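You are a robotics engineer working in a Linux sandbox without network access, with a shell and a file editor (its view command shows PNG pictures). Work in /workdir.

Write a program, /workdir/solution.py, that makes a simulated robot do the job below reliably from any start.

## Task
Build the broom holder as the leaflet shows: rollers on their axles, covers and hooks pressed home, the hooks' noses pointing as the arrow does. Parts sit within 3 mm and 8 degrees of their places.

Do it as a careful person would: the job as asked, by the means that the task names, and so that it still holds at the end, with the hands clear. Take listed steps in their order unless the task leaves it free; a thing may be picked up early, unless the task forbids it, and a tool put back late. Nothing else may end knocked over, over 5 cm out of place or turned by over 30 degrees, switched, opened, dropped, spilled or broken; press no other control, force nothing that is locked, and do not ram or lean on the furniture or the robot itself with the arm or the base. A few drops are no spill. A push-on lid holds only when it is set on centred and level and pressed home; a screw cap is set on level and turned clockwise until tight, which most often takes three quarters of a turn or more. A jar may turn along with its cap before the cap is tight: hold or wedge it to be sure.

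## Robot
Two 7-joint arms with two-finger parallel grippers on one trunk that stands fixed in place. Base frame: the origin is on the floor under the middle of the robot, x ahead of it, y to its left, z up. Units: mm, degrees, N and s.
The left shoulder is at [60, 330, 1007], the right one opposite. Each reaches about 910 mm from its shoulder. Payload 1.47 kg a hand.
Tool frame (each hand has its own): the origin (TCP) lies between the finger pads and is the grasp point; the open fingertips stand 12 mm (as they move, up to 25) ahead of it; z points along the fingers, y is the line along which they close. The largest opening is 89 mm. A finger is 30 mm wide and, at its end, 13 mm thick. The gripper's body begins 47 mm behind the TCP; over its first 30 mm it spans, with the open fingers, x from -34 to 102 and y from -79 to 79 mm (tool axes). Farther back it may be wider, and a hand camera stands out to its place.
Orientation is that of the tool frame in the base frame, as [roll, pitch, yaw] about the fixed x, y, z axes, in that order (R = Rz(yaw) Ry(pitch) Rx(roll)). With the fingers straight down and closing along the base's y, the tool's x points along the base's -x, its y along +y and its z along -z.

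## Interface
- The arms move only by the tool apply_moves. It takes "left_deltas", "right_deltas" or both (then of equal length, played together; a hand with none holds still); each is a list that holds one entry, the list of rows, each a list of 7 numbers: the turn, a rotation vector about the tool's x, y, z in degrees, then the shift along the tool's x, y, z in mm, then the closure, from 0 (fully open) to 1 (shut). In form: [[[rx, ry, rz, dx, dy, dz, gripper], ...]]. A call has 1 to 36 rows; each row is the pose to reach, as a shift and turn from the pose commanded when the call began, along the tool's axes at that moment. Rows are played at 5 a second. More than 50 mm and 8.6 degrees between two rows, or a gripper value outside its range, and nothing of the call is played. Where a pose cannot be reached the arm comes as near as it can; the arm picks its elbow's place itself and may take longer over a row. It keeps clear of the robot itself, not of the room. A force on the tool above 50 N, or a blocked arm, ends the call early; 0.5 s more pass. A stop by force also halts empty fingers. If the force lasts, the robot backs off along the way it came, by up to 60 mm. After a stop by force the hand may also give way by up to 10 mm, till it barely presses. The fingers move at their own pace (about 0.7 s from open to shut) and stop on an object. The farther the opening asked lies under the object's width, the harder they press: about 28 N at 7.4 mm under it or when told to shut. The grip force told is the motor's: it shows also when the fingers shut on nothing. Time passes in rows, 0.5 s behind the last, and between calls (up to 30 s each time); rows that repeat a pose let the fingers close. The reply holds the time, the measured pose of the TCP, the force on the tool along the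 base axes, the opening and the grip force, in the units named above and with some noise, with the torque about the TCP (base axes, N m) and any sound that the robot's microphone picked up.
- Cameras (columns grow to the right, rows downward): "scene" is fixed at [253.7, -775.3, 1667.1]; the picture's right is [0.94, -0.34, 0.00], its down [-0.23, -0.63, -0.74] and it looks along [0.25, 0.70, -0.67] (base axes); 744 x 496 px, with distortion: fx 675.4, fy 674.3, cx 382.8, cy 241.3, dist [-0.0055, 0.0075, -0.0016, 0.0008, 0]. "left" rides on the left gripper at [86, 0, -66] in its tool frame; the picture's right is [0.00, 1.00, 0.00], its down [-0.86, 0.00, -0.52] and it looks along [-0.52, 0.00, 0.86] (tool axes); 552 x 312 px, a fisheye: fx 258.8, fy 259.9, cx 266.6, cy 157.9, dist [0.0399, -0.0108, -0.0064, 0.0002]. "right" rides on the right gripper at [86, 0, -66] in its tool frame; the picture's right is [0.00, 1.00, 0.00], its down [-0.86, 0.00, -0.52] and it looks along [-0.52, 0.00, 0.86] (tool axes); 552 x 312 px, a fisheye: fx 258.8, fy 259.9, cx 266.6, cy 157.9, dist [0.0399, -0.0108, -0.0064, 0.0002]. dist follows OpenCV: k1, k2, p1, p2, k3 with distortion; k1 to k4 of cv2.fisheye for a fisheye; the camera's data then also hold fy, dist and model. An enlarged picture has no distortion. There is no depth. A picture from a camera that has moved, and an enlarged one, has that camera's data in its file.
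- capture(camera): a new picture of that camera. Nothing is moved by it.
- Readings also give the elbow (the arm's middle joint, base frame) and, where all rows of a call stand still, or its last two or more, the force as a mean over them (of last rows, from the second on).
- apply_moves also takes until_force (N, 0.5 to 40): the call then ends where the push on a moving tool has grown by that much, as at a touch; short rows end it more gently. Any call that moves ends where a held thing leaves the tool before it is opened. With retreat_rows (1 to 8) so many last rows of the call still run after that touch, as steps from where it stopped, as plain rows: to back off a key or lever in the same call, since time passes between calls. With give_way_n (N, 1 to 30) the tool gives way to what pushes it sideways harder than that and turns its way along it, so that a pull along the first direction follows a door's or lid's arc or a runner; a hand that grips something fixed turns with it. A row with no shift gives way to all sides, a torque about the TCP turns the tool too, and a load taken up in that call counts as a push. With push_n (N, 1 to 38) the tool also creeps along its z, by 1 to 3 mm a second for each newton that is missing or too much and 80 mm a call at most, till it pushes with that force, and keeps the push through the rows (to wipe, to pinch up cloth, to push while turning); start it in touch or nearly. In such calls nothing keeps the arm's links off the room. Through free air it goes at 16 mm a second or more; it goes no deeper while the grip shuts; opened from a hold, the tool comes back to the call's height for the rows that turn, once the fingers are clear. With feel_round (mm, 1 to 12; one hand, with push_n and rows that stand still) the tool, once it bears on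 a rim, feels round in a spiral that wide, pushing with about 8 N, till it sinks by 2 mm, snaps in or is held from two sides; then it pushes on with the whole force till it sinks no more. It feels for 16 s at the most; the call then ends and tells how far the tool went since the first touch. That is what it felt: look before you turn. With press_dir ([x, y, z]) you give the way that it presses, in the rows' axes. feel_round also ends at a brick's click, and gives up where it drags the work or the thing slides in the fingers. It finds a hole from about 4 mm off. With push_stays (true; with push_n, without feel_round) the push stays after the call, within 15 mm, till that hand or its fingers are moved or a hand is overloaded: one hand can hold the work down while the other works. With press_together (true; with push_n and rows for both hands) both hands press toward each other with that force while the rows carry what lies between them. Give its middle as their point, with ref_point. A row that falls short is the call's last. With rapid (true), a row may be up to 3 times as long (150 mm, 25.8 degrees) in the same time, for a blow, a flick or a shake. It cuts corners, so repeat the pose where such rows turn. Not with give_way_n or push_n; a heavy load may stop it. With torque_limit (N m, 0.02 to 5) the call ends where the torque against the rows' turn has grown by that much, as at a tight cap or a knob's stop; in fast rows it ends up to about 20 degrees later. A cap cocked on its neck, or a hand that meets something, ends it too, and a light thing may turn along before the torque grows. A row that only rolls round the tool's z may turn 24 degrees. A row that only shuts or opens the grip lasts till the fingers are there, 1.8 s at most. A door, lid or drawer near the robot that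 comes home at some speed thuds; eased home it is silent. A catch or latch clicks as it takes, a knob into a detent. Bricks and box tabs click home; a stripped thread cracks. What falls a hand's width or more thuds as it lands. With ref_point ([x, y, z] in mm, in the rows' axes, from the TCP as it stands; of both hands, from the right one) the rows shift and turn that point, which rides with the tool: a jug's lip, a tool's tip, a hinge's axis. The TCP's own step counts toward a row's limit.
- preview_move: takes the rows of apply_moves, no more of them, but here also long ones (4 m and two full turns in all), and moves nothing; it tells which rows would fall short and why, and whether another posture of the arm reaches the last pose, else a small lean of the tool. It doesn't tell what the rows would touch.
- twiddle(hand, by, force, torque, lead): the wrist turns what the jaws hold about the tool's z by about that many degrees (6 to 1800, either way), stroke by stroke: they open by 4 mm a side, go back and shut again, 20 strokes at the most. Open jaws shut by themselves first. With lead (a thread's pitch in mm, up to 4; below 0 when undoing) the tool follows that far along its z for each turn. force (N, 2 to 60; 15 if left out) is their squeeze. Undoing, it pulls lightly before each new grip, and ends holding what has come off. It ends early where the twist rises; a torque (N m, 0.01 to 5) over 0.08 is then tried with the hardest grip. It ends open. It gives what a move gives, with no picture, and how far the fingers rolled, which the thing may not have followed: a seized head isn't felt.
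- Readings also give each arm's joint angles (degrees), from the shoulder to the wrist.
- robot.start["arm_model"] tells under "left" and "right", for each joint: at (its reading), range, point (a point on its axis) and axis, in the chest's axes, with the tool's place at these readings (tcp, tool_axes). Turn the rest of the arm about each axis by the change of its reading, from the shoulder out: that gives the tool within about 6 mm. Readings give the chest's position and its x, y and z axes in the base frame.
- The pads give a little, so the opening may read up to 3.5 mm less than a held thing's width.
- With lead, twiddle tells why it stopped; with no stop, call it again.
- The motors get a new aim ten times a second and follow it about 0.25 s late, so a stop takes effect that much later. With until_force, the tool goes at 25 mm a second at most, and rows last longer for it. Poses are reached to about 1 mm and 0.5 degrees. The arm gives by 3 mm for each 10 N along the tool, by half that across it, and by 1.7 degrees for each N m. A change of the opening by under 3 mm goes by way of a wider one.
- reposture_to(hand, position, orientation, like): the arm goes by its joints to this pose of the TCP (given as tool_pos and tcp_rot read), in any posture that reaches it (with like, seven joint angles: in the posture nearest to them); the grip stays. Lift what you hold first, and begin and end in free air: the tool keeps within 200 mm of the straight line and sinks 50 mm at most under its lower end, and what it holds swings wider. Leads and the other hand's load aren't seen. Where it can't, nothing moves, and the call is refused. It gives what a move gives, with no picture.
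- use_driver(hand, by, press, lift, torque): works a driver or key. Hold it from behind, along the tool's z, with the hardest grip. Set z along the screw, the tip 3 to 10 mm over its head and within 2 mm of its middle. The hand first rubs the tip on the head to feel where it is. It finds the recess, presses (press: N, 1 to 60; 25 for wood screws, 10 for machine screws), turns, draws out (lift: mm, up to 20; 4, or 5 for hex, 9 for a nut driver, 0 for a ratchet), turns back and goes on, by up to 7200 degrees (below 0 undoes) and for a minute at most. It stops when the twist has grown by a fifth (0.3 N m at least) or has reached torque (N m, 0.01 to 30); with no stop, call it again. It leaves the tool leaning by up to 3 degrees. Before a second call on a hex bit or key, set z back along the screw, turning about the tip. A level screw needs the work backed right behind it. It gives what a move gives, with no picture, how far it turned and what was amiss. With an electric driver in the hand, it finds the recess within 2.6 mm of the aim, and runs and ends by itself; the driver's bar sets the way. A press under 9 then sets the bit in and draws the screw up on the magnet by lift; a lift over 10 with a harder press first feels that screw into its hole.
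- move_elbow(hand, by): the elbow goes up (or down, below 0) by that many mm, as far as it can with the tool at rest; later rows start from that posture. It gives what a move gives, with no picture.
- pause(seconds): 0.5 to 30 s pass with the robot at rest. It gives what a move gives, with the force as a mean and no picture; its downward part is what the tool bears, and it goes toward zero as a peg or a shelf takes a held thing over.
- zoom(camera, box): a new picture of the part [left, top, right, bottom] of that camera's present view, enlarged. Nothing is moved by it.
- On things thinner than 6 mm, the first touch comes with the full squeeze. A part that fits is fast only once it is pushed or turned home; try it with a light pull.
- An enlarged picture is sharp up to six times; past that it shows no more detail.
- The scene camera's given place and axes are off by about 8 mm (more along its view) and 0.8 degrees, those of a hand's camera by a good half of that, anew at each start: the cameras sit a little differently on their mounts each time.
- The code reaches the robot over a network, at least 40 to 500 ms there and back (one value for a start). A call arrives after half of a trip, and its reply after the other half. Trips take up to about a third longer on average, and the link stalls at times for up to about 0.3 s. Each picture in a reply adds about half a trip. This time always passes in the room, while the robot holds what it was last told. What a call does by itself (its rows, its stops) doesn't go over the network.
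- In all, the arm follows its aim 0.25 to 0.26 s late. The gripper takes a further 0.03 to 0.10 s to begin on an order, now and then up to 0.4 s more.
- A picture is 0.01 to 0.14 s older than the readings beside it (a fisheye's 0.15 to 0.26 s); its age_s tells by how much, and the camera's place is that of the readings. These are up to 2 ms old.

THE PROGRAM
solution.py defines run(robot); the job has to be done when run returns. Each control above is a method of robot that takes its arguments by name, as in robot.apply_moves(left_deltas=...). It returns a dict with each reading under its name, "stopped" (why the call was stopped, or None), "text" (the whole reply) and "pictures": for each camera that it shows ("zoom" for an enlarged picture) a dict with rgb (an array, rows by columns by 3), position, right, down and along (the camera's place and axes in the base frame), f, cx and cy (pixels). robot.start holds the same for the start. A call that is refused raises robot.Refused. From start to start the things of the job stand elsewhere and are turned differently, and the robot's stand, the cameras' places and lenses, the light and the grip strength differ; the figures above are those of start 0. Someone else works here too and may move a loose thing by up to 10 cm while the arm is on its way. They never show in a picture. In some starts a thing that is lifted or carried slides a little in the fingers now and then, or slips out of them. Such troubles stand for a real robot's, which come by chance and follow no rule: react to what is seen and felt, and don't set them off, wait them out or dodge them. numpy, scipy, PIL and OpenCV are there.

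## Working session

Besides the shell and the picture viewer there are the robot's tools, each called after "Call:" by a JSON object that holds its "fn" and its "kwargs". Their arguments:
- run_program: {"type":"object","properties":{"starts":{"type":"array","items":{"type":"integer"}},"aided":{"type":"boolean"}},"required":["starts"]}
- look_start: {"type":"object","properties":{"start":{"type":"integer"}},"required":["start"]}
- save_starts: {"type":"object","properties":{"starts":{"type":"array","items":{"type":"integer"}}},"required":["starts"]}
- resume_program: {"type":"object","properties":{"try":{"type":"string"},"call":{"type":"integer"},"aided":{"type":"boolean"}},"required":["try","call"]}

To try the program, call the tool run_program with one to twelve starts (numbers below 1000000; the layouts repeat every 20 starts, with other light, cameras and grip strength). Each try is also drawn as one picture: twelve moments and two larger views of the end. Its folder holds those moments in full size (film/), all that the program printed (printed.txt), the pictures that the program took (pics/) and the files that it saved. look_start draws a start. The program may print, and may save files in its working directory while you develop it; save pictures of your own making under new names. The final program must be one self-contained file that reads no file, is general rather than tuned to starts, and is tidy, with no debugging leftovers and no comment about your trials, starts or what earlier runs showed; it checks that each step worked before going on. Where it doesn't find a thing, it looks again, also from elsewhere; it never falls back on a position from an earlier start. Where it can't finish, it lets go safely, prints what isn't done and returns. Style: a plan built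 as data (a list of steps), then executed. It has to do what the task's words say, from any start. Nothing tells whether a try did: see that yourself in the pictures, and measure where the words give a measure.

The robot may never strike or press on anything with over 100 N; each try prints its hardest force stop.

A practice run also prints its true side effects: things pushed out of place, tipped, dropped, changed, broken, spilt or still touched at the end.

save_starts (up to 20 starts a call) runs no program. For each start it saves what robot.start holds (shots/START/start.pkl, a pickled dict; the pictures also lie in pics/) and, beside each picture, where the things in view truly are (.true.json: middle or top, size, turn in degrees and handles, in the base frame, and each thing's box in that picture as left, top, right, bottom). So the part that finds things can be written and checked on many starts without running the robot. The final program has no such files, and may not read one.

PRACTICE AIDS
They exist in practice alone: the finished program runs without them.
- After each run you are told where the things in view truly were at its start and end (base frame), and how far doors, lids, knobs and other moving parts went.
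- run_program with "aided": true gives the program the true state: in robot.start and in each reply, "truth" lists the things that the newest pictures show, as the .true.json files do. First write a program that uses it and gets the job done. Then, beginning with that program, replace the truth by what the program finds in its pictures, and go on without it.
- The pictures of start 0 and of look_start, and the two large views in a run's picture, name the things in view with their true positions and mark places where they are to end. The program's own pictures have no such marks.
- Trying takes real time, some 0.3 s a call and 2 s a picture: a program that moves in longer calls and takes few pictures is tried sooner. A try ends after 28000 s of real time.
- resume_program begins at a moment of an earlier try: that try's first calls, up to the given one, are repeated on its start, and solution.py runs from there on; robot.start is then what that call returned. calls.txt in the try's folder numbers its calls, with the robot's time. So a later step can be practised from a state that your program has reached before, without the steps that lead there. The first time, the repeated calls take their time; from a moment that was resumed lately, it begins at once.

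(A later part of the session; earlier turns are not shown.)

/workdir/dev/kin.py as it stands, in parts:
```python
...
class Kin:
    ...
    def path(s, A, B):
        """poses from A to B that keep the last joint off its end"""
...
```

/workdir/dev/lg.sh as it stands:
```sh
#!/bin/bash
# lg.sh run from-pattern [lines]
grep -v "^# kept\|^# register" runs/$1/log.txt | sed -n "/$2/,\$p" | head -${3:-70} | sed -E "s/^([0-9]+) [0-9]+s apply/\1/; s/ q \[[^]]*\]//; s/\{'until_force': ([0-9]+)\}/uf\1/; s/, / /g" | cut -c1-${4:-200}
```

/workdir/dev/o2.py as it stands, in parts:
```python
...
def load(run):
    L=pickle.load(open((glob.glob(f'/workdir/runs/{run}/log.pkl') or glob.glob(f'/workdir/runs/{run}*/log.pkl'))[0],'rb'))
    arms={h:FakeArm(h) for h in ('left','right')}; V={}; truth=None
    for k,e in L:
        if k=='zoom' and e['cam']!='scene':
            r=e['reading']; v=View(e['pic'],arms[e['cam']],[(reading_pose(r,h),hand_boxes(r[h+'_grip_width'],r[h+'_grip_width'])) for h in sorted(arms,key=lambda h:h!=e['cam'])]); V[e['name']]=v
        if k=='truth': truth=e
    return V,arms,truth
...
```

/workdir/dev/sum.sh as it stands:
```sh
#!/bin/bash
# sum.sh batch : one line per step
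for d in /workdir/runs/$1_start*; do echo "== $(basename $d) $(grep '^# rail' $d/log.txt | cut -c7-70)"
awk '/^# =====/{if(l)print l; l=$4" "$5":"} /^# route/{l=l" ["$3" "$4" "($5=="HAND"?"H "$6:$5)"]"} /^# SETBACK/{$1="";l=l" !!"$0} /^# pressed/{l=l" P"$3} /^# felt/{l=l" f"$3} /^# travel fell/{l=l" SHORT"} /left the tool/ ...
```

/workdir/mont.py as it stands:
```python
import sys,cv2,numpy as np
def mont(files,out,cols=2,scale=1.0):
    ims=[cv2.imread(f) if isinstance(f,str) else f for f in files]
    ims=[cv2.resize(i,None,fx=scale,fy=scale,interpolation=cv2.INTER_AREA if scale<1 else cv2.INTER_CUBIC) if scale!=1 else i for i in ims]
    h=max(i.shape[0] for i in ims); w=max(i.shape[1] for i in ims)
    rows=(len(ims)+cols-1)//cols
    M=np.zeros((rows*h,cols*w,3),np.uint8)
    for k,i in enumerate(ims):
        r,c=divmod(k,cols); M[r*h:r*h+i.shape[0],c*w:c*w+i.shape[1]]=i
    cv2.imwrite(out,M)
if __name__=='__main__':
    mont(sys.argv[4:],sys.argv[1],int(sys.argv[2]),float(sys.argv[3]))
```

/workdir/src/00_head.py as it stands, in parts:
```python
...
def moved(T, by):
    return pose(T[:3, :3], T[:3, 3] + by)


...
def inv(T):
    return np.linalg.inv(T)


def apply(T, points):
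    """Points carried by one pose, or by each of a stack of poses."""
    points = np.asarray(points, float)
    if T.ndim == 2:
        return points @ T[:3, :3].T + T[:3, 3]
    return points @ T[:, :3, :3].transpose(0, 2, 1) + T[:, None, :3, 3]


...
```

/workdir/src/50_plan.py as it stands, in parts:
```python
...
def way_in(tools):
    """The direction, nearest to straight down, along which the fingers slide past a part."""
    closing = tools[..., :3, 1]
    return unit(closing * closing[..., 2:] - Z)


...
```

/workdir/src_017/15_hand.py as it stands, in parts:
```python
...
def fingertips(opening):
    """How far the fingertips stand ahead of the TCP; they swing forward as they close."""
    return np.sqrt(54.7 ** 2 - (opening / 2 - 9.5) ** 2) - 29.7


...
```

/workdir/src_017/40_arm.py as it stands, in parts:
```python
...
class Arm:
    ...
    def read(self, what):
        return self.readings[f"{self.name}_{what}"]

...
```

Call:
{"fn": "run_program", "kwargs": {"starts": [201,31341,212,213,218,207,216,214], "aided": true}}

```text
start 201: the program ran to its end; ended at 1023 s after 419 calls; force stops 0; side effects: none; picture: runs/022_start201/film.png
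truly, at the start (base frame, mm): orange roller middle [738.0, 372.0, 773.0], turned -179.0 degrees; orange roller middle [722.0, 286.0, 773.0], turned -119.0 degrees; green roller cover middle [533.0, 287.0, 763.0], turned -68.0 degrees; green roller cover middle [558.0, 417.0, 756.0], turned 146.0 degrees; green hook middle [558.0, -197.0, 769.0], turned 34.0 degrees; green hook middle [614.0, -31.0, 769.0], turned 88.0 degrees; green hook middle [719.0, -315.0, 769.0], turned -123.0 degrees; holder kit board middle [645.0, 20.0, 763.0], turned -90.0 degrees; holder rail middle [690.0, 20.0, 778.0], turned -90.0 degrees; holder leaflet middle [904.0, -171.0, 883.0], turned -88.0 degrees
truly, at the end (base frame, mm): orange roller middle [698.0, 74.0, 781.0], turned 87.0 degrees; orange roller middle [698.0, -58.0, 781.0], turned 177.0 degrees; green roller cover middle [698.0, -68.0, 795.0], turned -89.0 degrees; green roller cover middle [699.0, 64.0, 794.0], turned -91.0 degrees; green hook middle [671.0, 20.0, 796.0], turned -90.0 degrees; green hook middle [672.0, 144.0, 796.0], turned -91.0 degrees; green hook middle [672.0, -104.0, 796.0], turned -90.0 degrees; bell foot middle [782.0, 471.0, 781.0], turned -91.0 degrees
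the left cover pressed home: the fingers do not close on the part as they should

start 31341: the program ran to its end; ended at 933 s after 418 calls; force stops 0; side effects: none; picture: runs/022_start31341/film.png
truly, at the start (base frame, mm): orange roller middle [738.0, 372.0, 773.0], turned -179.0 degrees; orange roller middle [722.0, 286.0, 773.0], turned -119.0 degrees; green roller cover middle [533.0, 287.0, 763.0], turned -68.0 degrees; green roller cover middle [558.0, 417.0, 756.0], turned 146.0 degrees; green hook middle [558.0, -197.0, 769.0], turned 34.0 degrees; green hook middle [614.0, -31.0, 769.0], turned 88.0 degrees; green hook middle [719.0, -315.0, 769.0], turned -123.0 degrees; holder kit board middle [645.0, 20.0, 763.0], turned -90.0 degrees; holder rail middle [690.0, 20.0, 778.0], turned -90.0 degrees
truly, at the end (base frame, mm): orange roller middle [698.0, 75.0, 781.0], turned 97.0 degrees; orange roller middle [698.0, -57.0, 781.0], turned 65.0 degrees; green roller cover middle [699.0, -67.0, 794.0], turned -90.0 degrees; green roller cover middle [698.0, 65.0, 795.0], turned -89.0 degrees; green hook middle [671.0, 21.0, 796.0], turned -89.0 degrees; green hook middle [671.0, 145.0, 797.0], turned -91.0 degrees; green hook middle [672.0, -103.0, 796.0], turned -87.0 degrees; bell foot middle [782.0, 471.0, 781.0], turned -91.0 degrees
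the left cover pressed home: the part is not in the fingers

start 212: the program ran to its end; ended at 1147 s after 561 calls; force stops 0; side effects: none; picture: runs/022_start212/film.png
truly, at the start (base frame, mm): orange roller middle [634.0, 243.0, 773.0], turned 87.0 degrees; orange roller middle [630.0, 347.0, 773.0], turned 171.0 degrees; green roller cover middle [745.0, 453.0, 761.0], turned 46.0 degrees; green roller cover middle [779.0, 189.0, 761.0], turned 35.0 degrees; green hook middle [579.0, -245.0, 769.0], turned -157.0 degrees; green hook middle [633.0, -309.0, 774.0], turned -29.0 degrees; green hook middle [618.0, 10.0, 771.0], turned 11.0 degrees; holder kit board middle [645.0, 70.0, 763.0], turned -90.0 degrees
truly, at the end (base frame, mm): orange roller middle [697.0, -9.0, 781.0], turned 136.0 degrees; orange roller middle [697.0, 123.0, 781.0], turned -94.0 degrees; green roller cover middle [791.0, 429.0, 756.0], turned 15.0 degrees; green roller cover middle [697.0, 114.0, 795.0], turned -90.0 degrees; green hook middle [579.0, -245.0, 769.0], turned -157.0 degrees; green hook middle [633.0, -309.0, 774.0], turned -29.0 degrees; green hook middle [618.0, 10.0, 771.0], turned 11.0 degrees
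the left cover pressed home: the fingers do not close on the part as they should
the left cover pressed home: the fingers do not close on the part as they should
the right cover pressed home: no cover is found that can be picked
the right cover pressed home: no cover is found that can be picked
the right cover pressed home: no cover is found that can be picked
the right cover pressed home: no cover is found that can be picked
the right cover pressed home: no cover is found that can be picked
the right cover pressed home: no cover is found that can be picked
not done: the right cover pressed home
not done: the left hook pressed home
not done: the middle hook pressed home
not done: the right hook pressed home

start 213: the program ran to its end; ended at 982 s after 403 calls; force stops 0; side effects: none; picture: runs/022_start213/film.png
truly, at the start (base frame, mm): orange roller middle [496.0, 142.0, 773.0], turned -180.0 degrees; orange roller middle [613.0, 308.0, 761.0], turned 28.0 degrees; green roller cover middle [690.0, 94.0, 768.0], turned -89.0 degrees; green roller cover middle [481.0, 235.0, 763.0], turned -9.0 degrees; green hook middle [531.0, -207.0, 769.0], turned -174.0 degrees; green hook middle [497.0, -230.0, 769.0], turned 0.0 degrees; green hook middle [699.0, -245.0, 769.0], turned -73.0 degrees; holder kit board middle [595.0, -80.0, 763.0], turned -90.0 degrees; holder rail middle [640.0, -80.0, 778.0], turned -90.0 degrees; white post middle [735.0, 260.0, 759.0], turned -178.0 degrees
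truly, at the end (base frame, mm): orange roller middle [648.0, -159.0, 781.0], turned 146.0 degrees; orange roller middle [647.0, -27.0, 781.0], turned 36.0 degrees; green roller cover middle [649.0, -168.0, 794.0], turned -90.0 degrees; green roller cover middle [648.0, -37.0, 794.0], turned -90.0 degrees; green hook middle [621.0, -82.0, 797.0], turned -89.0 degrees; green hook middle [622.0, -205.0, 796.0], turned -91.0 degrees; green hook middle [620.0, 42.0, 796.0], turned -91.0 degrees; bell foot middle [732.0, 371.0, 781.0], turned -91.0 degrees
the middle hook pressed home: the part is not in the fingers

start 218: the program ran to its end; ended at 781 s after 334 calls; force stops 0; side effects: none; picture: runs/022_start218/film.png
truly, at the start (base frame, mm): orange roller middle [622.0, 392.0, 773.0], turned -54.0 degrees; orange roller middle [589.0, 82.0, 773.0], turned -53.0 degrees; green roller cover middle [736.0, 326.0, 768.0], turned 174.0 degrees; green roller cover middle [543.0, 175.0, 766.0], turned 99.0 degrees; green hook middle [589.0, -140.0, 769.0], turned 19.0 degrees; green hook middle [554.0, -64.0, 769.0], turned 115.0 degrees; green hook middle [597.0, -206.0, 769.0], turned -65.0 degrees; holder kit board middle [645.0, 120.0, 763.0], turned -90.0 degrees
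truly, at the end (base frame, mm): orange roller middle [697.0, 174.0, 781.0], turned -152.0 degrees; orange roller middle [699.0, 42.0, 781.0], turned -61.0 degrees; green roller cover middle [697.0, 165.0, 794.0], turned -89.0 degrees; green roller cover middle [699.0, 32.0, 794.0], turned -90.0 degrees; green hook middle [671.0, 120.0, 797.0], turned -90.0 degrees; green hook middle [669.0, 244.0, 797.0], turned -91.0 degrees; green hook middle [672.0, -4.0, 796.0], turned -90.0 degrees

start 207: the program ran to its end; ended at 1391 s after 617 calls; force stops 0; side effects: none; picture: runs/022_start207/film.png
truly, at the start (base frame, mm): orange roller middle [638.0, 467.0, 761.0], turned 6.0 degrees; orange roller middle [721.0, 286.0, 762.0], turned -83.0 degrees; green roller cover middle [528.0, 468.0, 756.0], turned 110.0 degrees; green roller cover middle [555.0, 304.0, 768.0], turned 135.0 degrees; green hook middle [515.0, -208.0, 769.0], turned 7.0 degrees; green hook middle [511.0, 59.0, 769.0], turned -65.0 degrees; green hook middle [680.0, -253.0, 769.0], turned -73.0 degrees; holder kit board middle [595.0, 70.0, 763.0], turned -90.0 degrees; holder rail middle [640.0, 70.0, 778.0], turned -90.0 degrees; white post middle [735.0, 410.0, 759.0], turned -178.0 degrees
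truly, at the end (base frame, mm): orange roller middle [648.0, 125.0, 781.0], turned -134.0 degrees; orange roller middle [647.0, -7.0, 781.0], turned -20.0 degrees; green roller cover middle [647.0, -17.0, 795.0], turned -90.0 degrees; green roller cover middle [647.0, 115.0, 794.0], turned -90.0 degrees; green hook middle [620.0, 71.0, 796.0], turned -89.0 degrees; green hook middle [620.0, 195.0, 796.0], turned -91.0 degrees; green hook middle [619.0, -53.0, 797.0], turned -90.0 degrees; bell foot middle [732.0, 521.0, 781.0], turned -91.0 degrees; white post middle [735.0, 410.0, 759.0], turned -178.0 degrees
the left roller on its axle: the part is not in the fingers
the left hook pressed home: the part is not seen well in the fingers
the left hook pressed home: the part is not in the fingers
the right hook pressed home: the part is not in the fingers

start 216: the program ran to its end; ended at 1184 s after 496 calls; force stops 0; side effects: none; picture: runs/022_start216/film.png
truly, at the start (base frame, mm): orange roller middle [506.0, 319.0, 762.0], turned -173.0 degrees; orange roller middle [443.0, -173.0, 773.0], turned 36.0 degrees; green roller cover middle [457.0, 62.0, 768.0], turned 143.0 degrees; green roller cover middle [470.0, 180.0, 768.0], turned 172.0 degrees; green hook middle [482.0, -340.0, 769.0], turned -52.0 degrees; green hook middle [612.0, -323.0, 769.0], turned -126.0 degrees; green hook middle [531.0, -442.0, 769.0], turned 90.0 degrees; holder kit board middle [545.0, -80.0, 763.0], turned -90.0 degrees; holder rail middle [590.0, -80.0, 778.0], turned -90.0 degrees; white post middle [685.0, 260.0, 759.0], turned -178.0 degrees; cream foot middle [785.0, 138.0, 762.0], turned -28.0 degrees; cream foot middle [791.0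, 99.0, 762.0], turned -69.0 degrees; bell foot middle [682.0, 371.0, 781.0], turned -91.0 degrees
truly, at the end (base frame, mm): orange roller middle [599.0, -157.0, 781.0], turned -116.0 degrees; orange roller middle [598.0, -25.0, 781.0], turned -100.0 degrees; green roller cover middle [599.0, -167.0, 794.0], turned -90.0 degrees; green roller cover middle [598.0, -35.0, 794.0], turned -90.0 degrees; green hook middle [571.0, -80.0, 796.0], turned -89.0 degrees; green hook middle [571.0, 44.0, 797.0], turned -92.0 degrees; green hook middle [572.0, -204.0, 796.0], turned -90.0 degrees; bell foot middle [682.0, 371.0, 781.0], turned -91.0 degrees; white post middle [685.0, 260.0, 759.0], turned -178.0 degrees; bell foot middle [687.0, 656.0, 781.0], turned -91.0 degrees; footed beige basket middle [771.0, 512.0, 792.0], turned -91.0 degrees
the right roller on its axle: the part is not in the fingers
the right cover pressed home: the part is not in the fingers
the right hook pressed home: the part is not in the fingers

start 214: the program ran to its end; ended at 894 s after 393 calls; force stops 0; side effects: none; picture: runs/022_start214/film.png
truly, at the start (base frame, mm): orange roller middle [595.0, 466.0, 761.0], turned -177.0 degrees; orange roller middle [525.0, 476.0, 761.0], turned 177.0 degrees; green roller cover middle [482.0, 221.0, 763.0], turned -74.0 degrees; green roller cover middle [485.0, 416.0, 763.0], turned -3.0 degrees; green hook middle [527.0, -59.0, 769.0], turned 15.0 degrees; green hook middle [571.0, -89.0, 769.0], turned -1.0 degrees; green hook middle [531.0, -275.0, 769.0], turned 100.0 degrees; holder kit board middle [595.0, 70.0, 763.0], turned -90.0 degrees; holder rail middle [640.0, 70.0, 778.0], turned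 -90.0 degrees; white post middle [735.0, 410.0, 759.0], turned -178.0 degrees
truly, at the end (base frame, mm): orange roller middle [647.0, -7.0, 781.0], turned -164.0 degrees; orange roller middle [647.0, 124.0, 781.0], turned 1.0 degrees; green roller cover middle [648.0, 115.0, 795.0], turned -90.0 degrees; green roller cover middle [647.0, -17.0, 794.0], turned -91.0 degrees; green hook middle [621.0, 195.0, 796.0], turned -91.0 degrees; green hook middle [620.0, 71.0, 797.0], turned -91.0 degrees; green hook middle [620.0, -53.0, 797.0], turned -90.0 degrees; bell foot middle [732.0, 521.0, 781.0], turned -91.0 degrees; white post middle [735.0, 410.0, 759.0], turned -178.0 degrees
```

```bash
cd /workdir; cp final_018.py solution.py; dev/sum.sh 022 | cut -c1-330; dev/lg.sh 022_start212 "===== the left cover" 700 200 | grep -E "^#|stopped|heard" | cut -c1-200 | head -70
```

```text
== 022_start201  [689.9  19.6 762.1   0.    0.    0. ] [ 0.1 -0.3 -0.3 -0.1 -0. 
 repos
left roller: [3.7 l:9 seat] s0.96/t0
right roller: [21.9 l:w28 FETCH] [2.6 r:2 seat] repos s0.93/t0
left cover: [8.6 l:23 REST] [22.0 l:w42 FETCH] !! SETBACK the fingers do not close on the part as they should s0.00/t17 [2.8 l:11 seat] f1 s0.94/t1
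right cover: [22.2 l:w40 FETCH] [2.4 r:9 seat] f1 s0.89/t2
left hook: [6.1 l:83 H r:17] f1 s0.91/t0
middle hook: [6.6 r:68 H l:5] f1 s0.92/t0
right hook: repos [10.5 r:78 H l:12] f1 s0.91/t2
== 022_start207  [639.8  69.5 762.2  -0.    0.    0.1] [ 0.2  0.  -0.4 -0.  -0. 
left roller: [2.7 l:6 seat] DROP !! SETBACK the part is not in the fingers s0.05/t90 [10.2 l:35 REST] [21.3 l:w28 FETCH] [2.4 l:5 seat] repos s0.95/t180
right roller: [7.7 l:34 REST] [2.3 r:6 seat] s0.95/t180
left cover: [22.8 l:w54 FETCH] [1.4 l:0 seat] f1 s0.95/t1
right cover: [2.1 r:39 seat] f1 s0.90/t1
left hook: [6.3 l:68 H r:17] !! SETBACK the part is not seen well in the fingers s0.00/t92 [6.2 l:68 H r:17] DROP !! SETBACK the part is not in the fingers s0.00/t95 [8.3 r:127 H l:18] repos f1 s0.89/t0
middle hook: [7.3 r:68 H l:5] f1 s0.86/t0
right hook: [5.7 r:68 H l:4] DROP !! SETBACK the part is not in the fingers s0.02/t103 [4.5 r:47 H l:15] repos f1 s0.85/t2
== 022_start212  [689.8  69.6 762.5  -0.    0.    0.2] [ 0.3  0.1  0.1 -0.  -0. 
left roller: [3.7 l:13 seat] s0.93/t0
right roller: [4.0 r:2 seat] repos s0.89/t0
left cover: repos [24.9 l:w44 FETCH] DROP !! SETBACK the fingers do not close on the part as they should s0.01/t4 [22.0 l:w56 FETCH] [23.5 l:w38 FETCH] !! SETBACK the fingers do not close on the part as they should s0.00/t17 [None  ] [1.9 l:42 seat] f1 s0.91/t2
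right cover: [None  ] [None  ] [None  ] !! SETBACK no cover is found that can be picked s0.00/t2 [None  ] [None  ] [None  ] !! SETBACK no cover is found that can be picked s0.00/t2 [None  ] [None  ] [None  ] !! SETBACK no cover is found that can be picked s0.00/t2 [None  ] [None  ] [None  ] !! SETBACK no cover is found that can 
== 022_start213  [639.9 -80.5 762.1   0.    0.   -0.1] [ 0.1 -0.  -0.1 -0.   0.1
left roller: [3.7 l:14 seat] s0.93/t0
right roller: [2.3 r:6 seat] s0.89/t0
left cover: [3.2 r:47 seat] f1 s0.93/t0
right cover: repos [5.0 l:38 seat] f1 s0.87/t3
left hook: [22.8 r:w46 FETCH] [11.5 r:79 H l:12] f1 s0.86/t0
middle hook: [6.1 r:83 H l:4] DROP !! SETBACK the part is not in the fingers repos s0.01/t0 [5.9 l:127 H r:18] repos f1 s0.85/t3
right hook: [6.4 r:68 H l:6] repos f1 s0.85/t0
== 022_start214  [639.7  69.6 762.4   0.    0.    0. ] [-0.1 -0.1 -0.2  0.  -0. 
left roller: [2.5 l:5 seat] repos s0.92/t0
right roller: [3.5 l:14 seat] s0.95/t0
left cover: [22.1 r:w40 FETCH] [1.2 l:39 seat] f1 s0.95/t2
right cover: [5.3 l:48 REST] [1.6 r:0 seat] f1 s0.83/t1
left hook: [5.8 l:83 H r:17] f1 s0.90/t1
middle hook: [7.6 l:78 H r:23] f1 s0.91/t1
right hook: [5.8 r:68 H l:4] f1 s0.83/t1 repos
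== 022_start216  [589.8 -80.5 762.3   0.    0.    0. ] [ 0.   0.1 -0.3 -0.   0. 
left roller: [8.0 l:25 REST] [2.3 r:6 seat] s0.95/t0
right roller: [2.1 r:6 seat] DROP !! SETBACK the part is not in the fingers s0.00/t0 [2.1 r:6 seat] s0.92/t0
left cover: [1.6 r:2 seat] f1 s0.93/t1
right cover: repos [1.3 r:7 seat] repos DROP !! SETBACK the part is not in the fingers s0.00/t1 [1.2 r:0 seat] repos f1 s0.87/t0
left hook: [22.2 r:w54 FETCH] [4.7 l:68 H r:14] repos f1 s0.90/t2
middle hook: [6.0 r:68 H l:4] f1 s0.92/t1
right hook: [7.7 r:78 H l:13] DROP !! SETBACK the part is not in the fingers s0.06/t68 [5.2 l:29 seat] f1 s0.77/t0
== 022_start218  [689.8 119.5 762.3  -0.    0.    0.1] [ 0.2  0.2 -0.3 -0.  -0. 
left roller: [3.1 l:5 seat] s0.96/t0
right roller: [3.4 r:2 seat] s0.93/t0
left cover: [6.1 l:30 seat] f1 s0.85/t2
right cover: [5.0 r:85 seat] f1 s0.95/t1
left hook: [7.3 r:83 H l:14] repos f1 s0.79/t2
middle hook: [8.9 l:93 H r:23] f1 repos s0.84/t1
right hook: [5.9 r:68 H l:4] f1 s0.86/t1
== 022_start31341  [689.6  19.6 762.6  -0.    0.    0.1] [ 0.1  0.2 -0.3  0.  -0. 
left roller: [3.7 l:9 seat] s0.95/t0
right roller: [7.2 l:11 seat] s0.91/t0
left cover: [8.3 l:23 REST] DROP !! SETBACK the part is not in the fingers s0.00/t29 [4.1 l:11 seat] f1 s0.87/t1
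right cover: [None  ] [22.0 l:w42 FETCH] [3.3 r:3 seat] f1 s0.87/t0
left hook: [6.4 l:83 H r:17] f1 s0.79/t2
middle hook: [6.7 r:68 H l:5] f1 s0.92/t1
right hook: [10.0 r:78 H l:12] f1 s0.83/t0
# ===== the left cover pressed home
# examine cover [745.1 454.7 769.8] sup 0.88 miss 0 at [744.8 452.6 761.7] tilt 5 | err [-0.2 -0.4  0.7] true tilt 5
# route 24.9 l:w44  FETCH lean 19
# take sup 0.96 miss 0 at [745.2 452.6 761.8] tilt 5 moved 0.52
145 l 5  p [734.1 445.9 792.9] F [0.6 0.0 0.7] w 0.0 stopped in row 3 (left hand): the held thing left the tool; the commanded pose is now the measured one
# gripped 0.0 44
# SETBACK the fingers do not close on the part as they should
# seat sup 0.01 miss 0 at [698.2 114.1 800.2] tilt 2 [ 0.7 -0.   5.3 -0.9 -1.4  0.8] | err [-80.8 -74.9  39.2] true tilt 4
# survey [('green' [(-106.0 -313.0 24) (-79.0 -57.0 19) (-58.0 -381.0 29) (71.0 372.0 51) (87.0 121.0 55) (109.0 376.0 12)]) ('orange' [])]
# examine cover [779.1 190.2 769. ] sup 0.77 miss 0 at [778.4 188.9 761.8] tilt 4 | err [-0.6 -0.1  0.8] true tilt 4
# route 22.0 l:w56  FETCH lean 24
# take sup 0.91 miss 0 at [778.4 188.9 761.2] tilt 4 moved 0.68
# gripped 55.3 56
187 l 18 uf3 p [586.0 -138.5 792.2] F [-0.1 0.8 -0.1] w 55.3 stopped in row 15 (left hand): the force on the tool changed by as much as was asked; the commanded pose now lies on the row's line as far 
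# examine cover [767.1 442.8 773. ] sup 0.93 miss 0 at [771.8 442.6 770.2] tilt 174 | err [0.8 0.6 9.2] true tilt 6
# route 23.5 l:w38  FETCH lean 28
# take sup 0.87 miss 0 at [772.  442.5 770.1] tilt 174 moved 0.21
# gripped 0.0 38
# SETBACK the fingers do not close on the part as they should
# seat sup 0.00 miss 0 at [697.7 114.1 796.1] tilt 0 [-0. -0.  1. -0. -0.  0.] | err [112.7 262.1  28.1] true tilt 17
# survey [('green' [(-108.0 -216.0 46) (-106.0 -313.0 25) (-79.0 -57.0 21) (-58.0 -380.0 29) (92.0 357.0 49)]) ('orange' [])]
# examine cover [792.4 429.7 768.5] sup 0.90 miss 0 at [790.7 429.1 757.1] tilt 16 | err [-0.3  0.1  1.1] true tilt 17
# route None
# examine cover [ 585.2 -145.4  778.1] sup 0.92 miss 0 at [ 585.1 -147.5  768.7] tilt 17 | err [0.1 0.5 0.7] true tilt 17
# route 1.9 l:42  seat lean 17/0 z 795
# take sup 0.98 miss 0 at [ 585.1 -147.5  768.8] tilt 17 moved 0.24
# gripped 46.6 46
# load 3 sup 0.69 miss 0 at [694.6 115.8 814.8] tilt 3 change [ 0.6  0.2 -1.1 -2.6 -0.1 -0.4] | err [-0.4 -0.2  0.8] true tilt 3
258 l 8 uf6 p [697.9 110.0 826.2] F [-0.7 0.2 0.7] w 46.6 stopped in row 5 (left hand): the force on the tool changed by as much as was asked; the commanded pose now lies on the row's line as far alon
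# put_in [ 1.  -0.2  8.3]
# felt 1 [-0.7  0.1  0.6]
# seat sup 0.91 miss 0 at [697.3 114.2 795.3] tilt 2 [-0.5  0.1  0.6 -2.  -1.3 -0.5] | err [0.3 0.2 0.3] true tilt 2
# ===== the right cover pressed home
# examine cover [805.  437.8 762.4] sup 0.85 miss 0 at [790.8 429.1 757.4] tilt 17 | err [-0.2  0.1  1.4] true tilt 17
# route None
# examine cover [ 632.2 -312.2  778.5] sup 0.33 miss 0 at [ 634.9 -299.9  778.3] tilt 87 | err [ -62.1 -413.9  -16.7] true tilt 2
# examine cover [ 631.8 -312.   779.3] sup 0.31 miss 0 at [ 634.  -300.3  776.9] tilt 87 | err [ -63.  -414.3  -18.1] true tilt 2
# route None
# examine cover [ 585.3 -246.6  770. ] sup 0.52 miss 0 at [ 577.1 -240.2  759.3] tilt 26 | err [-119.9 -354.2  -35.7] true tilt 2
# examine cover [ 584.2 -247.5  770.2] sup 0.30 miss 0 at [ 575.9 -238.7  776.2] tilt 169 | err [-121.1 -352.7  -18.8] true tilt 2
# route None
# SETBACK no cover is found that can be picked
# seat sup 0.00 miss 0 at [698.1 -17.9 796.1] tilt 0 [-0. -0.  1. -0. -0.  0.] | err [   1.1 -131.9    1.1] true tilt 2
# survey [('green' [(-107.0 -314.0 26) (-78.0 -56.0 19) (-59.0 -380.0 26) (90.0 357.0 49)]) ('orange' [])]
# examine cover [615.2  15.7 771.3] sup 0.30 miss 0 at [617.9   5.3 781.9] tilt 66 | err [ -79.1 -108.7  -13.1] true tilt 2
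# examine cover [613.3  13.4 772.8] sup 0.27 miss 0 at [618.6   5.7 782.1] tilt 66 | err [ -78.4 -108.3  -12.9] true tilt 2
# route None
# examine cover [791.  426.2 771.6] sup 0.89 miss 0 at [790.9 428.9 757.5] tilt 17 | err [-0.1 -0.1  1.5] true tilt 17
# route None
# examine cover [ 633.6 -311.9  779.2] sup 0.39 miss 0 at [ 634.2 -299.6  776.7] tilt 86 | err [ -62.8 -413.6  -18.3] true tilt 2
# examine cover [ 632.4 -311.8  778.4] sup 0.33 miss 0 at [ 633.8 -300.   776.7] tilt 87 | err [ -63.2 -414.   -18.3] true tilt 2
# route None
# SETBACK no cover is found that can be picked
# seat sup 0.00 miss 0 at [698.5 -17.8 799.2] tilt 1 [ 0.3  0.   4.   0.3 -1.1 -0.2] | err [   1.5 -131.8    4.2] true tilt 2
# survey [('green' [(-107.0 -313.0 26) (-80.0 -57.0 21) (-59.0 -381.0 29) (94.0 356.0 48)]) ('orange' [])]
# examine cover [ 582.9 -247.8  770.2] sup 0.36 miss 0 at [ 577.5 -241.1  781.4] tilt 63 | err [-119.5 -355.1  -13.6] true tilt 2
# examine cover [ 583.8 -247.6  770.9] sup 0.29 miss 0 at [ 577.2 -241.1  780.8] tilt 65 | err [-119.8 -355.1  -14.2] true tilt 2
# route None
# examine cover [618.6  17.2 772.3] sup 0.33 miss 0 at [618.9   5.9 783.5] tilt 61 | err [ -78.1 -108.1  -11.5] true tilt 2
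# examine cover [614.3  14.2 772.3] sup 0.31 miss 0 at [618.8   1.6 776.5] tilt 172 | err [ -78.2 -112.4  -18.5] true tilt 2
# route None
# examine cover [798.  435.5 763.1] sup 0.82 miss 0 at [790.8 429.1 757. ] tilt 16 | err [-0.2  0.1  1. ] true tilt 17
# route None
# SETBACK no cover is found that can be picked
# seat sup 0.00 miss 0 at [698.1 -17.9 796.1] tilt 0 [-0. -0.  1. -0. -0.  0.] | err [   1.1 -131.9    1.1] true tilt 2
# survey [('green' [(-107.0 -313.0 26) (-79.0 -56.0 19) (-59.0 -380.0 29) (93.0 357.0 48)]) ('orange' [])]
# examine cover [ 632.  -312.1  779.2] sup 0.35 miss 0 at [ 642.  -304.2  774.5] tilt 88 | err [ -55.  -418.2  -20.5] true tilt 2
# examine cover [ 631.8 -311.8  779.6] sup 0.32 miss 0 at [ 634.3 -300.3  776.8] tilt 86 | err [ -62.7 -414.3  -18.2] true tilt 2
# route None
# examine cover [ 583.6 -247.3  770.1] sup 0.28 miss 0 at [ 577.2 -242.5  780.8] tilt 69 | err [-119.8 -356.5  -14.2] true tilt 2
```

View /workdir/runs/022_start212/film.png

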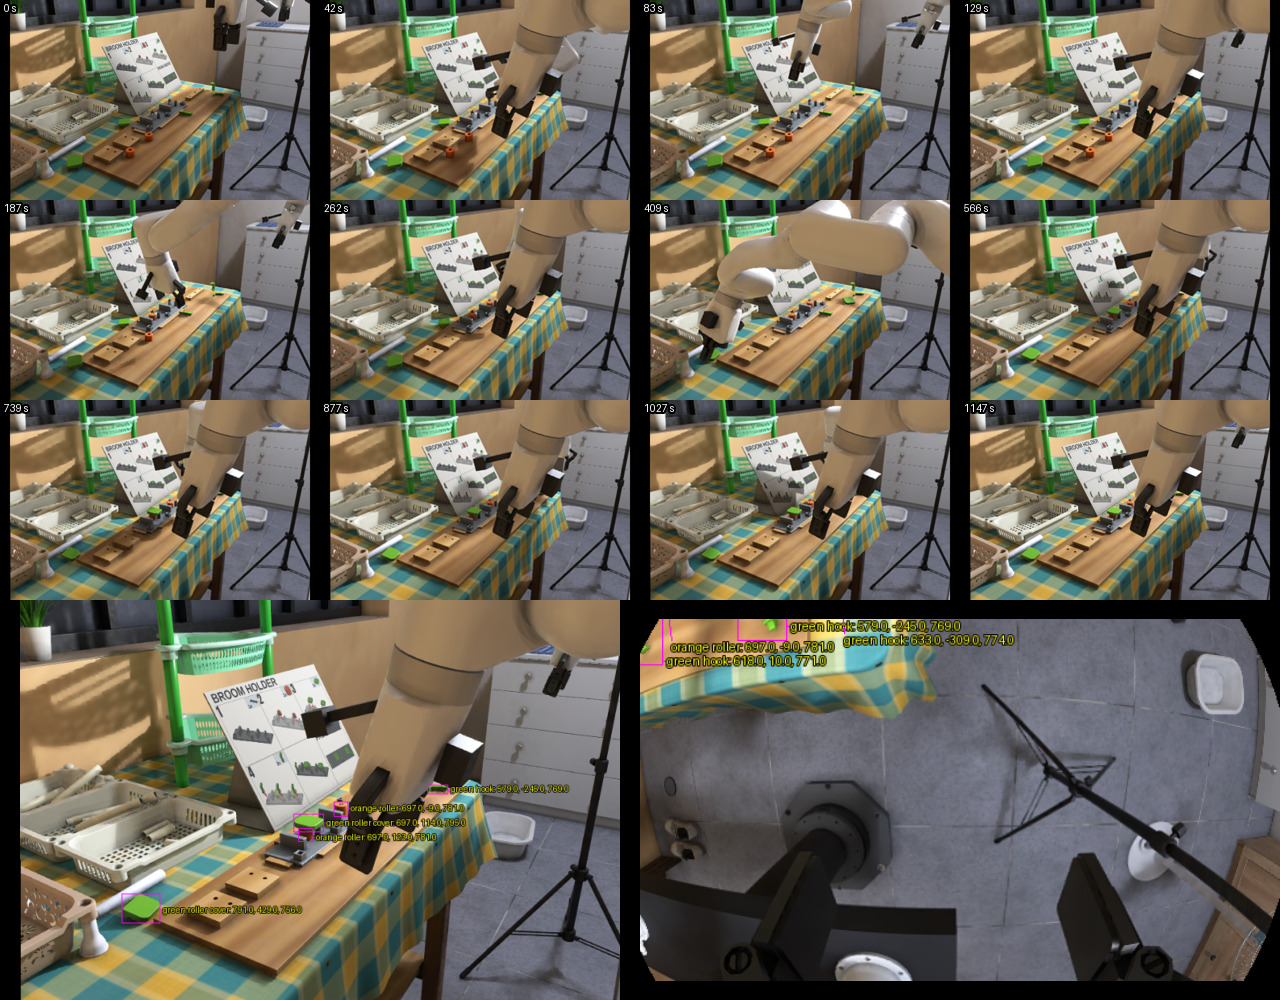

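```bash
cd /workdir; cat dev/o3.py; grep -n -B1 -A22 "route 24.9" runs/022_start212/log.txt | cut -c1-170 | head -22; grep -n -B2 -A12 "route 23.5" runs/022_start212/log.txt | cut -c1-170;  grep -n -B2 -A12 "route 22.0" runs/022_start201/log.txt | cut -c1-170
```

```text
exec(open('/workdir/dev/o2.py').read())
SH={'roller':ROLLER,'cover':COVER,'hook':HOOK}; KD={'roller':ROLLERS,'cover':COVERS,'hook':HOOKS}
class R0: start=pickle.load(open('/workdir/shots/0/start.pkl','rb'))
H=open('/workdir/dev/harness.py').read(); exec(H[H.index('def tell'):H.index('def keep')])
def kept(path,raw=True):
    d=pickle.load(open(path,'rb')); run=os.path.dirname(path)
    calls=[int(l.split()[0]) for l in open(run+'/calls.txt') if 'zoom' in l]; pics=sorted(glob.glob(run+'/pics/*zoom.png'),key=lambda f:int(os.path.basename(f).split('_')[0])); M=dict(zip(calls,pics))
    V=[]
    for v in d['views']:
        j=json.load(open(M[v['call']][:-3]+'json')); a=FakeArm('x'); a.mount=v['mount']
        w=View(dict(rgb=cv2.imread(M[v['call']])[...,::-1].copy(),f=v['f'],cx=j['cx'] if raw else v['centre'][0],cy=j['cy'] if raw else v['centre'][1]),a,v['hands']); V.append(w)
    B=Bench(d['rail']); B.loose=d['loose']; B.mounted=[Fit(SH[n],p,1) for n,p in d['mounted']]; B.update()
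    f=Fit(SH[d['shape']],d['pose'],1); T=[t for t in d['truth'] if t['name'].split()[-1]==d['shape']]
    t=min(T,key=lambda t:np.linalg.norm(middle_of(f)-t['centre'])) if T else None
    return f,V,B,t,d
def run_views(run, limit=999):
    run='/workdir/runs/'+run
    calls=[int(l.split()[0]) for l in open(run+'/calls.txt') if 'zoom' in l]; pics=sorted(glob.glob(run+'/pics/*zoom.png'),key=lambda f:int(os.path.basename(f).split('_')[0]))
    hand={}; marks={}; last=0
    for l in open(run+'/log.txt'):
        w=l.split()
        if w and w[0].isdigit(): last=int(w[0]); hand[last]=w[3]
        elif w[:1]==['#']: marks.setdefault(w[1],[]).append(last)
    arms={h:FakeArm(h) for h in 'lr'}; out=[]
    for c,f in list(zip(calls,pics))[:limit]:
        h=hand[max(k for k in hand if k<c)]; j=json.load(open(f[:-3]+'json'))
        tool=pose(np.c_[j['right'],j['down'],j['along']],j['position'])@inv(CAMERA_MOUNT); u,_,vt=np.linalg.svd(tool[:3,:3]); tool[:3,:3]=u@vt
        v=View(dict(rgb=cv2.imread(f)[...,::-1].copy(),f=j['f'],cx=j['cx'],cy=j['cy']),arms[h],[(tool,hand_boxes(89,89))]); v.call=c; v.file=f; out.append(v)
    return out,arms,marks
123-# kept 9
124:# route 24.9 l:w44  FETCH lean 19
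125-139 247s apply l 21  p [724.3, 452.0, 829.4] F [0.8, 0.5, -0.3] w 51.0 q [-18, 37, 9, 95, -8, 29, -127]
126-# take sup 0.96 miss 0 at [745.2 452.6 761.8] tilt 5 moved 0.52
127-# kept 10
128-141 249s apply l 4  p [726.1, 449.8, 811.6] F [-0.6, 0.9, 0.3] w 51.0 q [-18, 39, 8, 95, -9, 27, -127]
129-142 250s apply l 3  p [727.4, 451.6, 813.0] F [-0.9, 0.5, 0.4] w 51.0 q [-18, 39, 8, 95, -9, 27, -127]
130-143 251s apply l 8 {'until_force': 6} p [734.7, 450.0, 787.6] F [-0.1, -0.1, 0.4] w 51.0 q [-17, 43, 8, 92, -9, 26, -126]
131-144 251s apply l 3 {'until_force': 6} p [732.0, 447.2, 787.1] F [0.0, -0.8, -1.0] w 51.0 q [-17, 43, 8, 94, -10, 25, -125]
132-145 253s apply l 5  p [734.1, 445.9, 792.9] F [0.6, 0.0, 0.7] w 0.0 q [-17, 42, 8, 94, -9, 24, -126] stopped in row 3 (left hand): the held thing left the tool; the c
133-# gripped 0.0 44
134-146 254s apply l 5  p [734.5, 445.8, 793.4] F [-1.1, 0.0, -0.4] w 62.0 q [-17, 42, 8, 94, -9, 24, -125]
135-147 255s apply l 5  p [723.2, 452.7, 828.2] F [0.5, -0.1, -0.1] w 62.0 q [-19, 37, 10, 96, -9, 29, -127]
136-# SETBACK the fingers do not close on the part as they should
137-148 256s apply l 5  p [718.3, 456.8, 866.4] F [0.3, 0.7, 0.0] w 62.0 q [-20, 33, 11, 96, -8, 33, -128]
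138-149 259s apply l 19  p [389.4, 450.5, 989.2] F [-0.8, -0.2, 0.4] w 88.9 q [-28, -35, 5, 149, 10, 53, -29]
139-150 262s apply l 14  p [613.1, 94.4, 907.5] F [0.2, -0.1, 0.3] w 88.9 q [-12, 25, 43, 107, -42, 46, 65]
140-152 265s apply l 9  p [631.8, 186.9, 907.1] F [0.4, 0.6, -0.4] w 88.9 q [-19, 44, 42, 74, -11, 82, 60]
141-154 268s apply l 11  p [602.4, 95.9, 906.8] F [0.0, -0.6, -0.4] w 88.9 q [-16, 24, 38, 106, 3, 44, 118]
142-# seat sup 0.01 miss 0 at [698.2 114.1 800.2] tilt 2 [ 0.7 -0.   5.3 -0.9 -1.4  0.8] | err [-80.8 -74.9  39.2] true tilt 4
143-# kept 11
144-156 272s apply l 18  p [457.4, 157.3, 1032.4] F [0.1, 1.0, -0.6] w 88.9 q [-8, -39, 36, 152, 7, 23, 24]
178-# examine cover [767.1 442.8 773. ] sup 0.93 miss 0 at [771.8 442.6 770.2] tilt 174 | err [0.8 0.6 9.2] true tilt 6
179-# kept 14
180:# route 23.5 l:w38  FETCH lean 28
181-196 375s apply l 18  p [752.5, 459.0, 833.1] F [0.7, 0.4, -0.4] w 44.9 q [-15, 46, 15, 78, -47, 50, -64]
182-# take sup 0.87 miss 0 at [772.  442.5 770.1] tilt 174 moved 0.21
183-# kept 15
184-198 377s apply l 4  p [757.0, 459.6, 820.2] F [0.6, -0.1, 0.4] w 44.9 q [-15, 48, 14, 78, -48, 48, -63]
185-199 378s apply l 3  p [757.5, 458.1, 819.3] F [2.2, 0.5, -0.5] w 44.9 q [-14, 49, 14, 77, -47, 49, -64]
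186-200 379s apply l 8 {'until_force': 6} p [764.7, 458.4, 794.7] F [1.1, -0.7, -0.2] w 44.9 q [-14, 52, 13, 74, -48, 48, -63]
187-201 380s apply l 5  p [764.7, 458.3, 794.8] F [0.2, 0.0, -0.6] w 0.0 q [-14, 52, 13, 75, -48, 47, -63]
188-# gripped 0.0 38
189-202 381s apply l 5  p [764.7, 458.3, 794.8] F [-0.4, -0.2, 0.2] w 56.0 q [-14, 52, 13, 75, -48, 47, -63]
190-203 382s apply l 5  p [754.8, 458.0, 835.3] F [0.4, -0.5, -1.1] w 56.6 q [-16, 47, 16, 78, -48, 50, -64]
191-# SETBACK the fingers do not close on the part as they should
192-204 383s apply l 5  p [755.7, 449.8, 873.6] F [0.0, -0.1, -0.5] w 56.0 q [-16, 44, 18, 77, -46, 54, -66]
152-# examine cover [530.9 285.3 769.7] sup 0.89 miss 0 at [533.6 286.7 762.9] tilt 28 | err [ 0.6 -0.3 -0.1] true tilt 29
153-# kept 13
154:# route 22.0 l:w42  FETCH lean 19
155-165 373s apply l 11  p [518.3, 278.0, 832.4] F [-0.2, -1.1, -0.3] w 48.7 q [17, 9, -4, 132, -30, 40, -26]
156-# take sup 0.96 miss 0 at [533.4 286.5 762.8] tilt 28 moved 0.27
157-# kept 14
158-167 376s apply l 4  p [521.9, 279.8, 815.9] F [-0.4, 0.3, -0.6] w 48.7 q [17, 12, -4, 131, -31, 38, -25]
159-168 377s apply l 8 {'until_force': 6} p [528.6, 281.9, 791.6] F [0.2, 0.6, -0.5] w 48.7 q [16, 16, -5, 130, -32, 34, -23]
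160-169 380s apply l 5  p [527.6, 280.7, 795.4] F [-5.9, -1.3, 8.0] w 31.5 q [16, 16, -5, 130, -31, 35, -24]
161-# gripped 31.5 42
162-170 382s apply l 5  p [527.6, 280.7, 798.2] F [0.2, -0.5, 0.3] w 60.4 q [16, 15, -4, 130, -30, 35, -25]
163-171 382s apply l 5  p [519.3, 278.3, 824.6] F [-1.2, 0.1, 0.2] w 60.4 q [17, 10, -4, 132, -31, 39, -24]
164-# SETBACK the fingers do not close on the part as they should
165-172 383s apply l 5  p [520.3, 269.4, 864.1] F [0.8, -0.1, 0.3] w 60.4 q [17, 6, -3, 130, -28, 45, -27]
166-173 385s apply l 11  p [389.1, 450.1, 987.0] F [0.4, -0.2, 0.4] w 89.0 q [0, -38, -20, 150, -10, 52, -13]
```

```bash
cd /workdir; head -20 dev/o2.py; cat > dev/t_fetchlog.py <<'E'
exec(open('/workdir/dev/o3.py').read())
np.set_printoptions(suppress=True, precision=1, linewidth=200)
import re
for run in sorted(glob.glob('/workdir/runs/01[457]_*')+glob.glob('/workdir/runs/022_*')):
    if not os.path.exists(run+'/log.txt'): continue
    L=open(run+'/log.txt').read().split('\n')
    for i,l in enumerate(L):
        if l.startswith('# route') and 'FETCH' in l:
            rest=L[i+1:i+40]
            k=next((int(x.split()[2]) for x in rest if x.startswith('# kept')),None)
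            g=next((x for x in rest if x.startswith(('# gripped','# SETBACK'))),'')
            nxt=next((x for x in rest if x.startswith(('# SETBACK','# examine'))),'')
            fs=glob.glob(f'{run}/k{k:03d}_take.pkl')
            if not fs: continue
            d=pickle.load(open(fs[0],'rb'))
            tool=d['views'][0]['hands'][0][0]; T=d['pose']; tool=moved(tool,42*way_in(tool)); G=inv(T)@tool
            w=int(re.search(r':w(\d+)',l)[1]); tip=apply(G,[0,0,fingertips(w)])
            print(run[-12:],k,d['shape'],l.split()[2],'w',w,'closing',G[:3,1].round(2).tolist(),'z',G[:3,2].round(2).tolist(),'tip',tip,g[2:20],'FAIL' if 'SETBACK' in nxt else '')
E
python dev/t_fetchlog.py 2>&1 | grep -v hook | cut -c1-190
```

```text
import os; os.environ['OMP_NUM_THREADS']='1'; os.environ['OPENBLAS_NUM_THREADS']='1'
import sys,glob,pickle,time,json; sys.path.insert(0,'/workdir')
from mont import mont
for _f in sorted(glob.glob('/workdir/src/*.py')): exec(compile(open(_f).read(),_f,'exec'))
np.set_printoptions(suppress=True,precision=2,linewidth=200)
class FakeArm:
    def __init__(s,name): s.mount=CAMERA_MOUNT.copy(); s.name=name
def reading_pose(r,h): return pose(Rotation.from_euler('xyz',r[h+'_tcp_rot'],degrees=True).as_matrix(),r[h+'_tool_pos'])
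def load(run):
    L=pickle.load(open((glob.glob(f'/workdir/runs/{run}/log.pkl') or glob.glob(f'/workdir/runs/{run}*/log.pkl'))[0],'rb'))
    arms={h:FakeArm(h) for h in ('left','right')}; V={}; truth=None
    for k,e in L:
        if k=='zoom' and e['cam']!='scene':
            r=e['reading']; v=View(e['pic'],arms[e['cam']],[(reading_pose(r,h),hand_boxes(r[h+'_grip_width'],r[h+'_grip_width'])) for h in sorted(arms,key=lambda h:h!=e['cam'])]); V[e['name']]=v
        if k=='truth': truth=e
    return V,arms,truth
def draw(view,fits,r=40,size=260,centre=None):
    c3=apply(fits[0].pose,fits[0].shape.middle) if centre is None else centre; c=view.project(c3); k=size/2/(r*view.scale(c3))
    M=np.array([[k,0,size/2-k*c[0]],[0,k,size/2-k*c[1]]]); im=cv2.warpAffine(view.rgb[...,::-1],M,(size,size))
    for f in fits:
/015_start14 10 cover 21.9 w 40 closing [0.03, -0.97, -0.26] z [-0.43, 0.22, -0.87] tip [2.4 9.4 6. ] gripped 42.1 40 
s/015_start7 9 roller 21.3 w 28 closing [0.13, -0.99, -0.04] z [0.97, 0.12, 0.21] tip [ 6.1  1.3 16.6] gripped 25.1 28 
s/015_start7 11 roller 21.0 w 24 closing [-0.01, 0.05, 1.0] z [1.0, -0.08, 0.01] tip [-1.9 -2.  12.1] gripped 21.9 24 
s/015_start7 19 cover 22.4 w 54 closing [-0.78, 0.6, 0.17] z [0.25, 0.55, -0.79] tip [ 3.6 13.8  4.7] gripped 55.4 54 
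017_start101 18 cover 22.0 w 42 closing [-0.98, -0.01, 0.19] z [-0.18, 0.43, -0.89] tip [ 2.4 14.   6.6] gripped 47.2 42 
017_start102 14 cover 22.9 w 56 closing [-0.82, -0.56, -0.12] z [-0.11, 0.37, -0.92] tip [ 3.2  5.8 -1.4] gripped 56.1 56 
017_start108 11 roller 22.9 w 28 closing [0.26, -0.97, -0.0] z [0.94, 0.25, 0.21] tip [ 0.7  2.2 11.8] gripped 26.2 28 
017_start109 16 cover 22.2 w 42 closing [0.06, -0.96, -0.27] z [-0.6, 0.18, -0.78] tip [ 3.6 10.3  5.8] gripped 42.6 42 
022_start201 6 roller 21.9 w 28 closing [0.97, -0.26, 0.01] z [0.06, 0.2, -0.98] tip [ 4.2 14.3 11.8] gripped 26.5 28 
022_start201 14 cover 22.0 w 42 closing [-0.98, -0.01, 0.18] z [-0.17, 0.43, -0.89] tip [ 2.3 14.3  7.5] gripped 31.5 42 FAIL
022_start201 21 cover 22.2 w 40 closing [0.0, -0.97, -0.24] z [-0.6, 0.19, -0.77] tip [-4.6  8.5 10.6] gripped 42.0 40 
022_start207 7 roller 21.3 w 28 closing [-0.01, -1.0, -0.04] z [0.98, -0.02, 0.2] tip [ 5.7 -0.3 16.9] gripped 24.7 28 
022_start207 19 cover 22.8 w 54 closing [-0.78, 0.6, 0.16] z [0.27, 0.56, -0.78] tip [ 7.2 13.6  8.1] gripped 56.0 54 
022_start212 10 cover 24.9 w 44 closing [0.97, 0.15, -0.21] z [-0.15, -0.31, -0.94] tip [-0.8 18.7  4.8] gripped 0.0 44 FAIL
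022_start212 13 cover 22.0 w 56 closing [-0.81, 0.58, 0.02] z [-0.29, -0.38, -0.88] tip [ 5.5 11.4  2.5] gripped 55.3 56 
022_start212 15 cover 23.5 w 38 closing [0.0, 0.94, 0.33] z [-0.41, -0.3, 0.86] tip [-26.5  16.4   0.6] gripped 0.0 38 FAIL
022_start214 10 cover 22.1 w 40 closing [0.03, -0.97, -0.26] z [-0.22, 0.24, -0.94] tip [-1.   8.6  5.7] gripped 42.3 40 
2_start31341 19 cover 22.0 w 42 closing [0.12, -0.95, -0.29] z [-0.6, 0.16, -0.78] tip [2.1 9.7 5.3] gripped 43.4 42 
```

```bash
cd /workdir; cat dev/t_any.py; grep -B3 "route None" runs/022_start31341/log.txt runs/017_start109/log.txt | grep -E "examine|kept" | cut -c1-200; grep -A8 "route None" runs/022_start31341/log.txt runs/017_start109/log.txt | grep -E "examine|route" | cut -c1-200; ls runs/022_start212/k0{09,14,16,2[0-2]}*; nproc
```

```text
exec(open('/workdir/dev/o3.py').read())
job=Job(R0)
cases={'rl':(ROLLERS,turn(Y,90),range(0,180,30),0),'cf':(COVERS,turn(X,180),range(0,360,60),2),'ce':(COVERS,turn(X,-90),range(0,360,60),2),
 'cs':(COVERS,turn(Y,90),range(0,360,60),2),'cn':(COVERS,turn(X,-16.8),range(0,360,60),2),'hs':(HOOKS,turn(X,92.3),range(0,360,60),5),'hn':(HOOKS,turn(Y,68),range(0,360,45),5),'hb':(HOOKS,turn(Y,-93),range(0,360,60),5)}
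for name in sys.argv[2:]:
    kind,att,yaws,si=cases[name]
    for rx,ry in eval(sys.argv[1]):
        B=Bench(shift(rx,ry,762)); B.mounted=[Fit(s.kind.shape,B.rail@shift(*s.seat),1) for s in PLAN[:si]]; B.update()
        seat=B.rail@shift(*PLAN[si].seat)
        for T in resting(kind.shape,[att],yaws):
            t=time.time(); r=Planner(B,job.arms,kind,[]).route(B.rail@shift(-100,60)@T,seat)
            print(name,rx,ry,tell(r) if np.isfinite(r.cost) else None,round(time.time()-t,1),flush=True)
runs/022_start31341/log.txt-# examine cover [ 724.  -313.8  771.3] sup 0.33 miss 0 at [ 711.7 -309.6  774. ] tilt 179 | err [  14.7 -373.6  -20. ] true tilt 1
runs/022_start31341/log.txt-# kept 17
runs/017_start109/log.txt-# examine cover [ 780.7 -415.8  765.6] sup 0.45 miss 0 at [ 777.6 -410.9  756.7] tilt 86 | err [ 196.6 -359.9   -6.3] true tilt 29
runs/017_start109/log.txt-# kept 14
runs/022_start31341/log.txt:# route None
runs/022_start31341/log.txt-# examine cover [526.6 299.4 761.5] sup 0.84 miss 0 at [533.3 286.7 763.4] tilt 28 | err [ 0.3 -0.3  0.4] true tilt 29
runs/022_start31341/log.txt-# route 22.0 l:w42  FETCH lean 12
runs/017_start109/log.txt:# route None
runs/017_start109/log.txt-# examine cover [578.4 -49.8 767.9] sup 0.86 miss 0 at [581.5 -50.8 763. ] tilt 28 | err [ 0.5  0.2 -0. ] true tilt 29
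runs/017_start109/log.txt-# route 22.2 r:w42  FETCH lean 12
runs/022_start212/k009_examine.jpg
runs/022_start212/k009_examine.pkl
runs/022_start212/k014_examine.jpg
runs/022_start212/k014_examine.pkl
runs/022_start212/k016_seat.jpg
runs/022_start212/k016_seat.pkl
runs/022_start212/k020_load.jpg
runs/022_start212/k020_load.pkl
runs/022_start212/k021_seat.jpg
runs/022_start212/k021_seat.pkl
runs/022_start212/k022_examine.jpg
runs/022_start212/k022_examine.pkl
2
```

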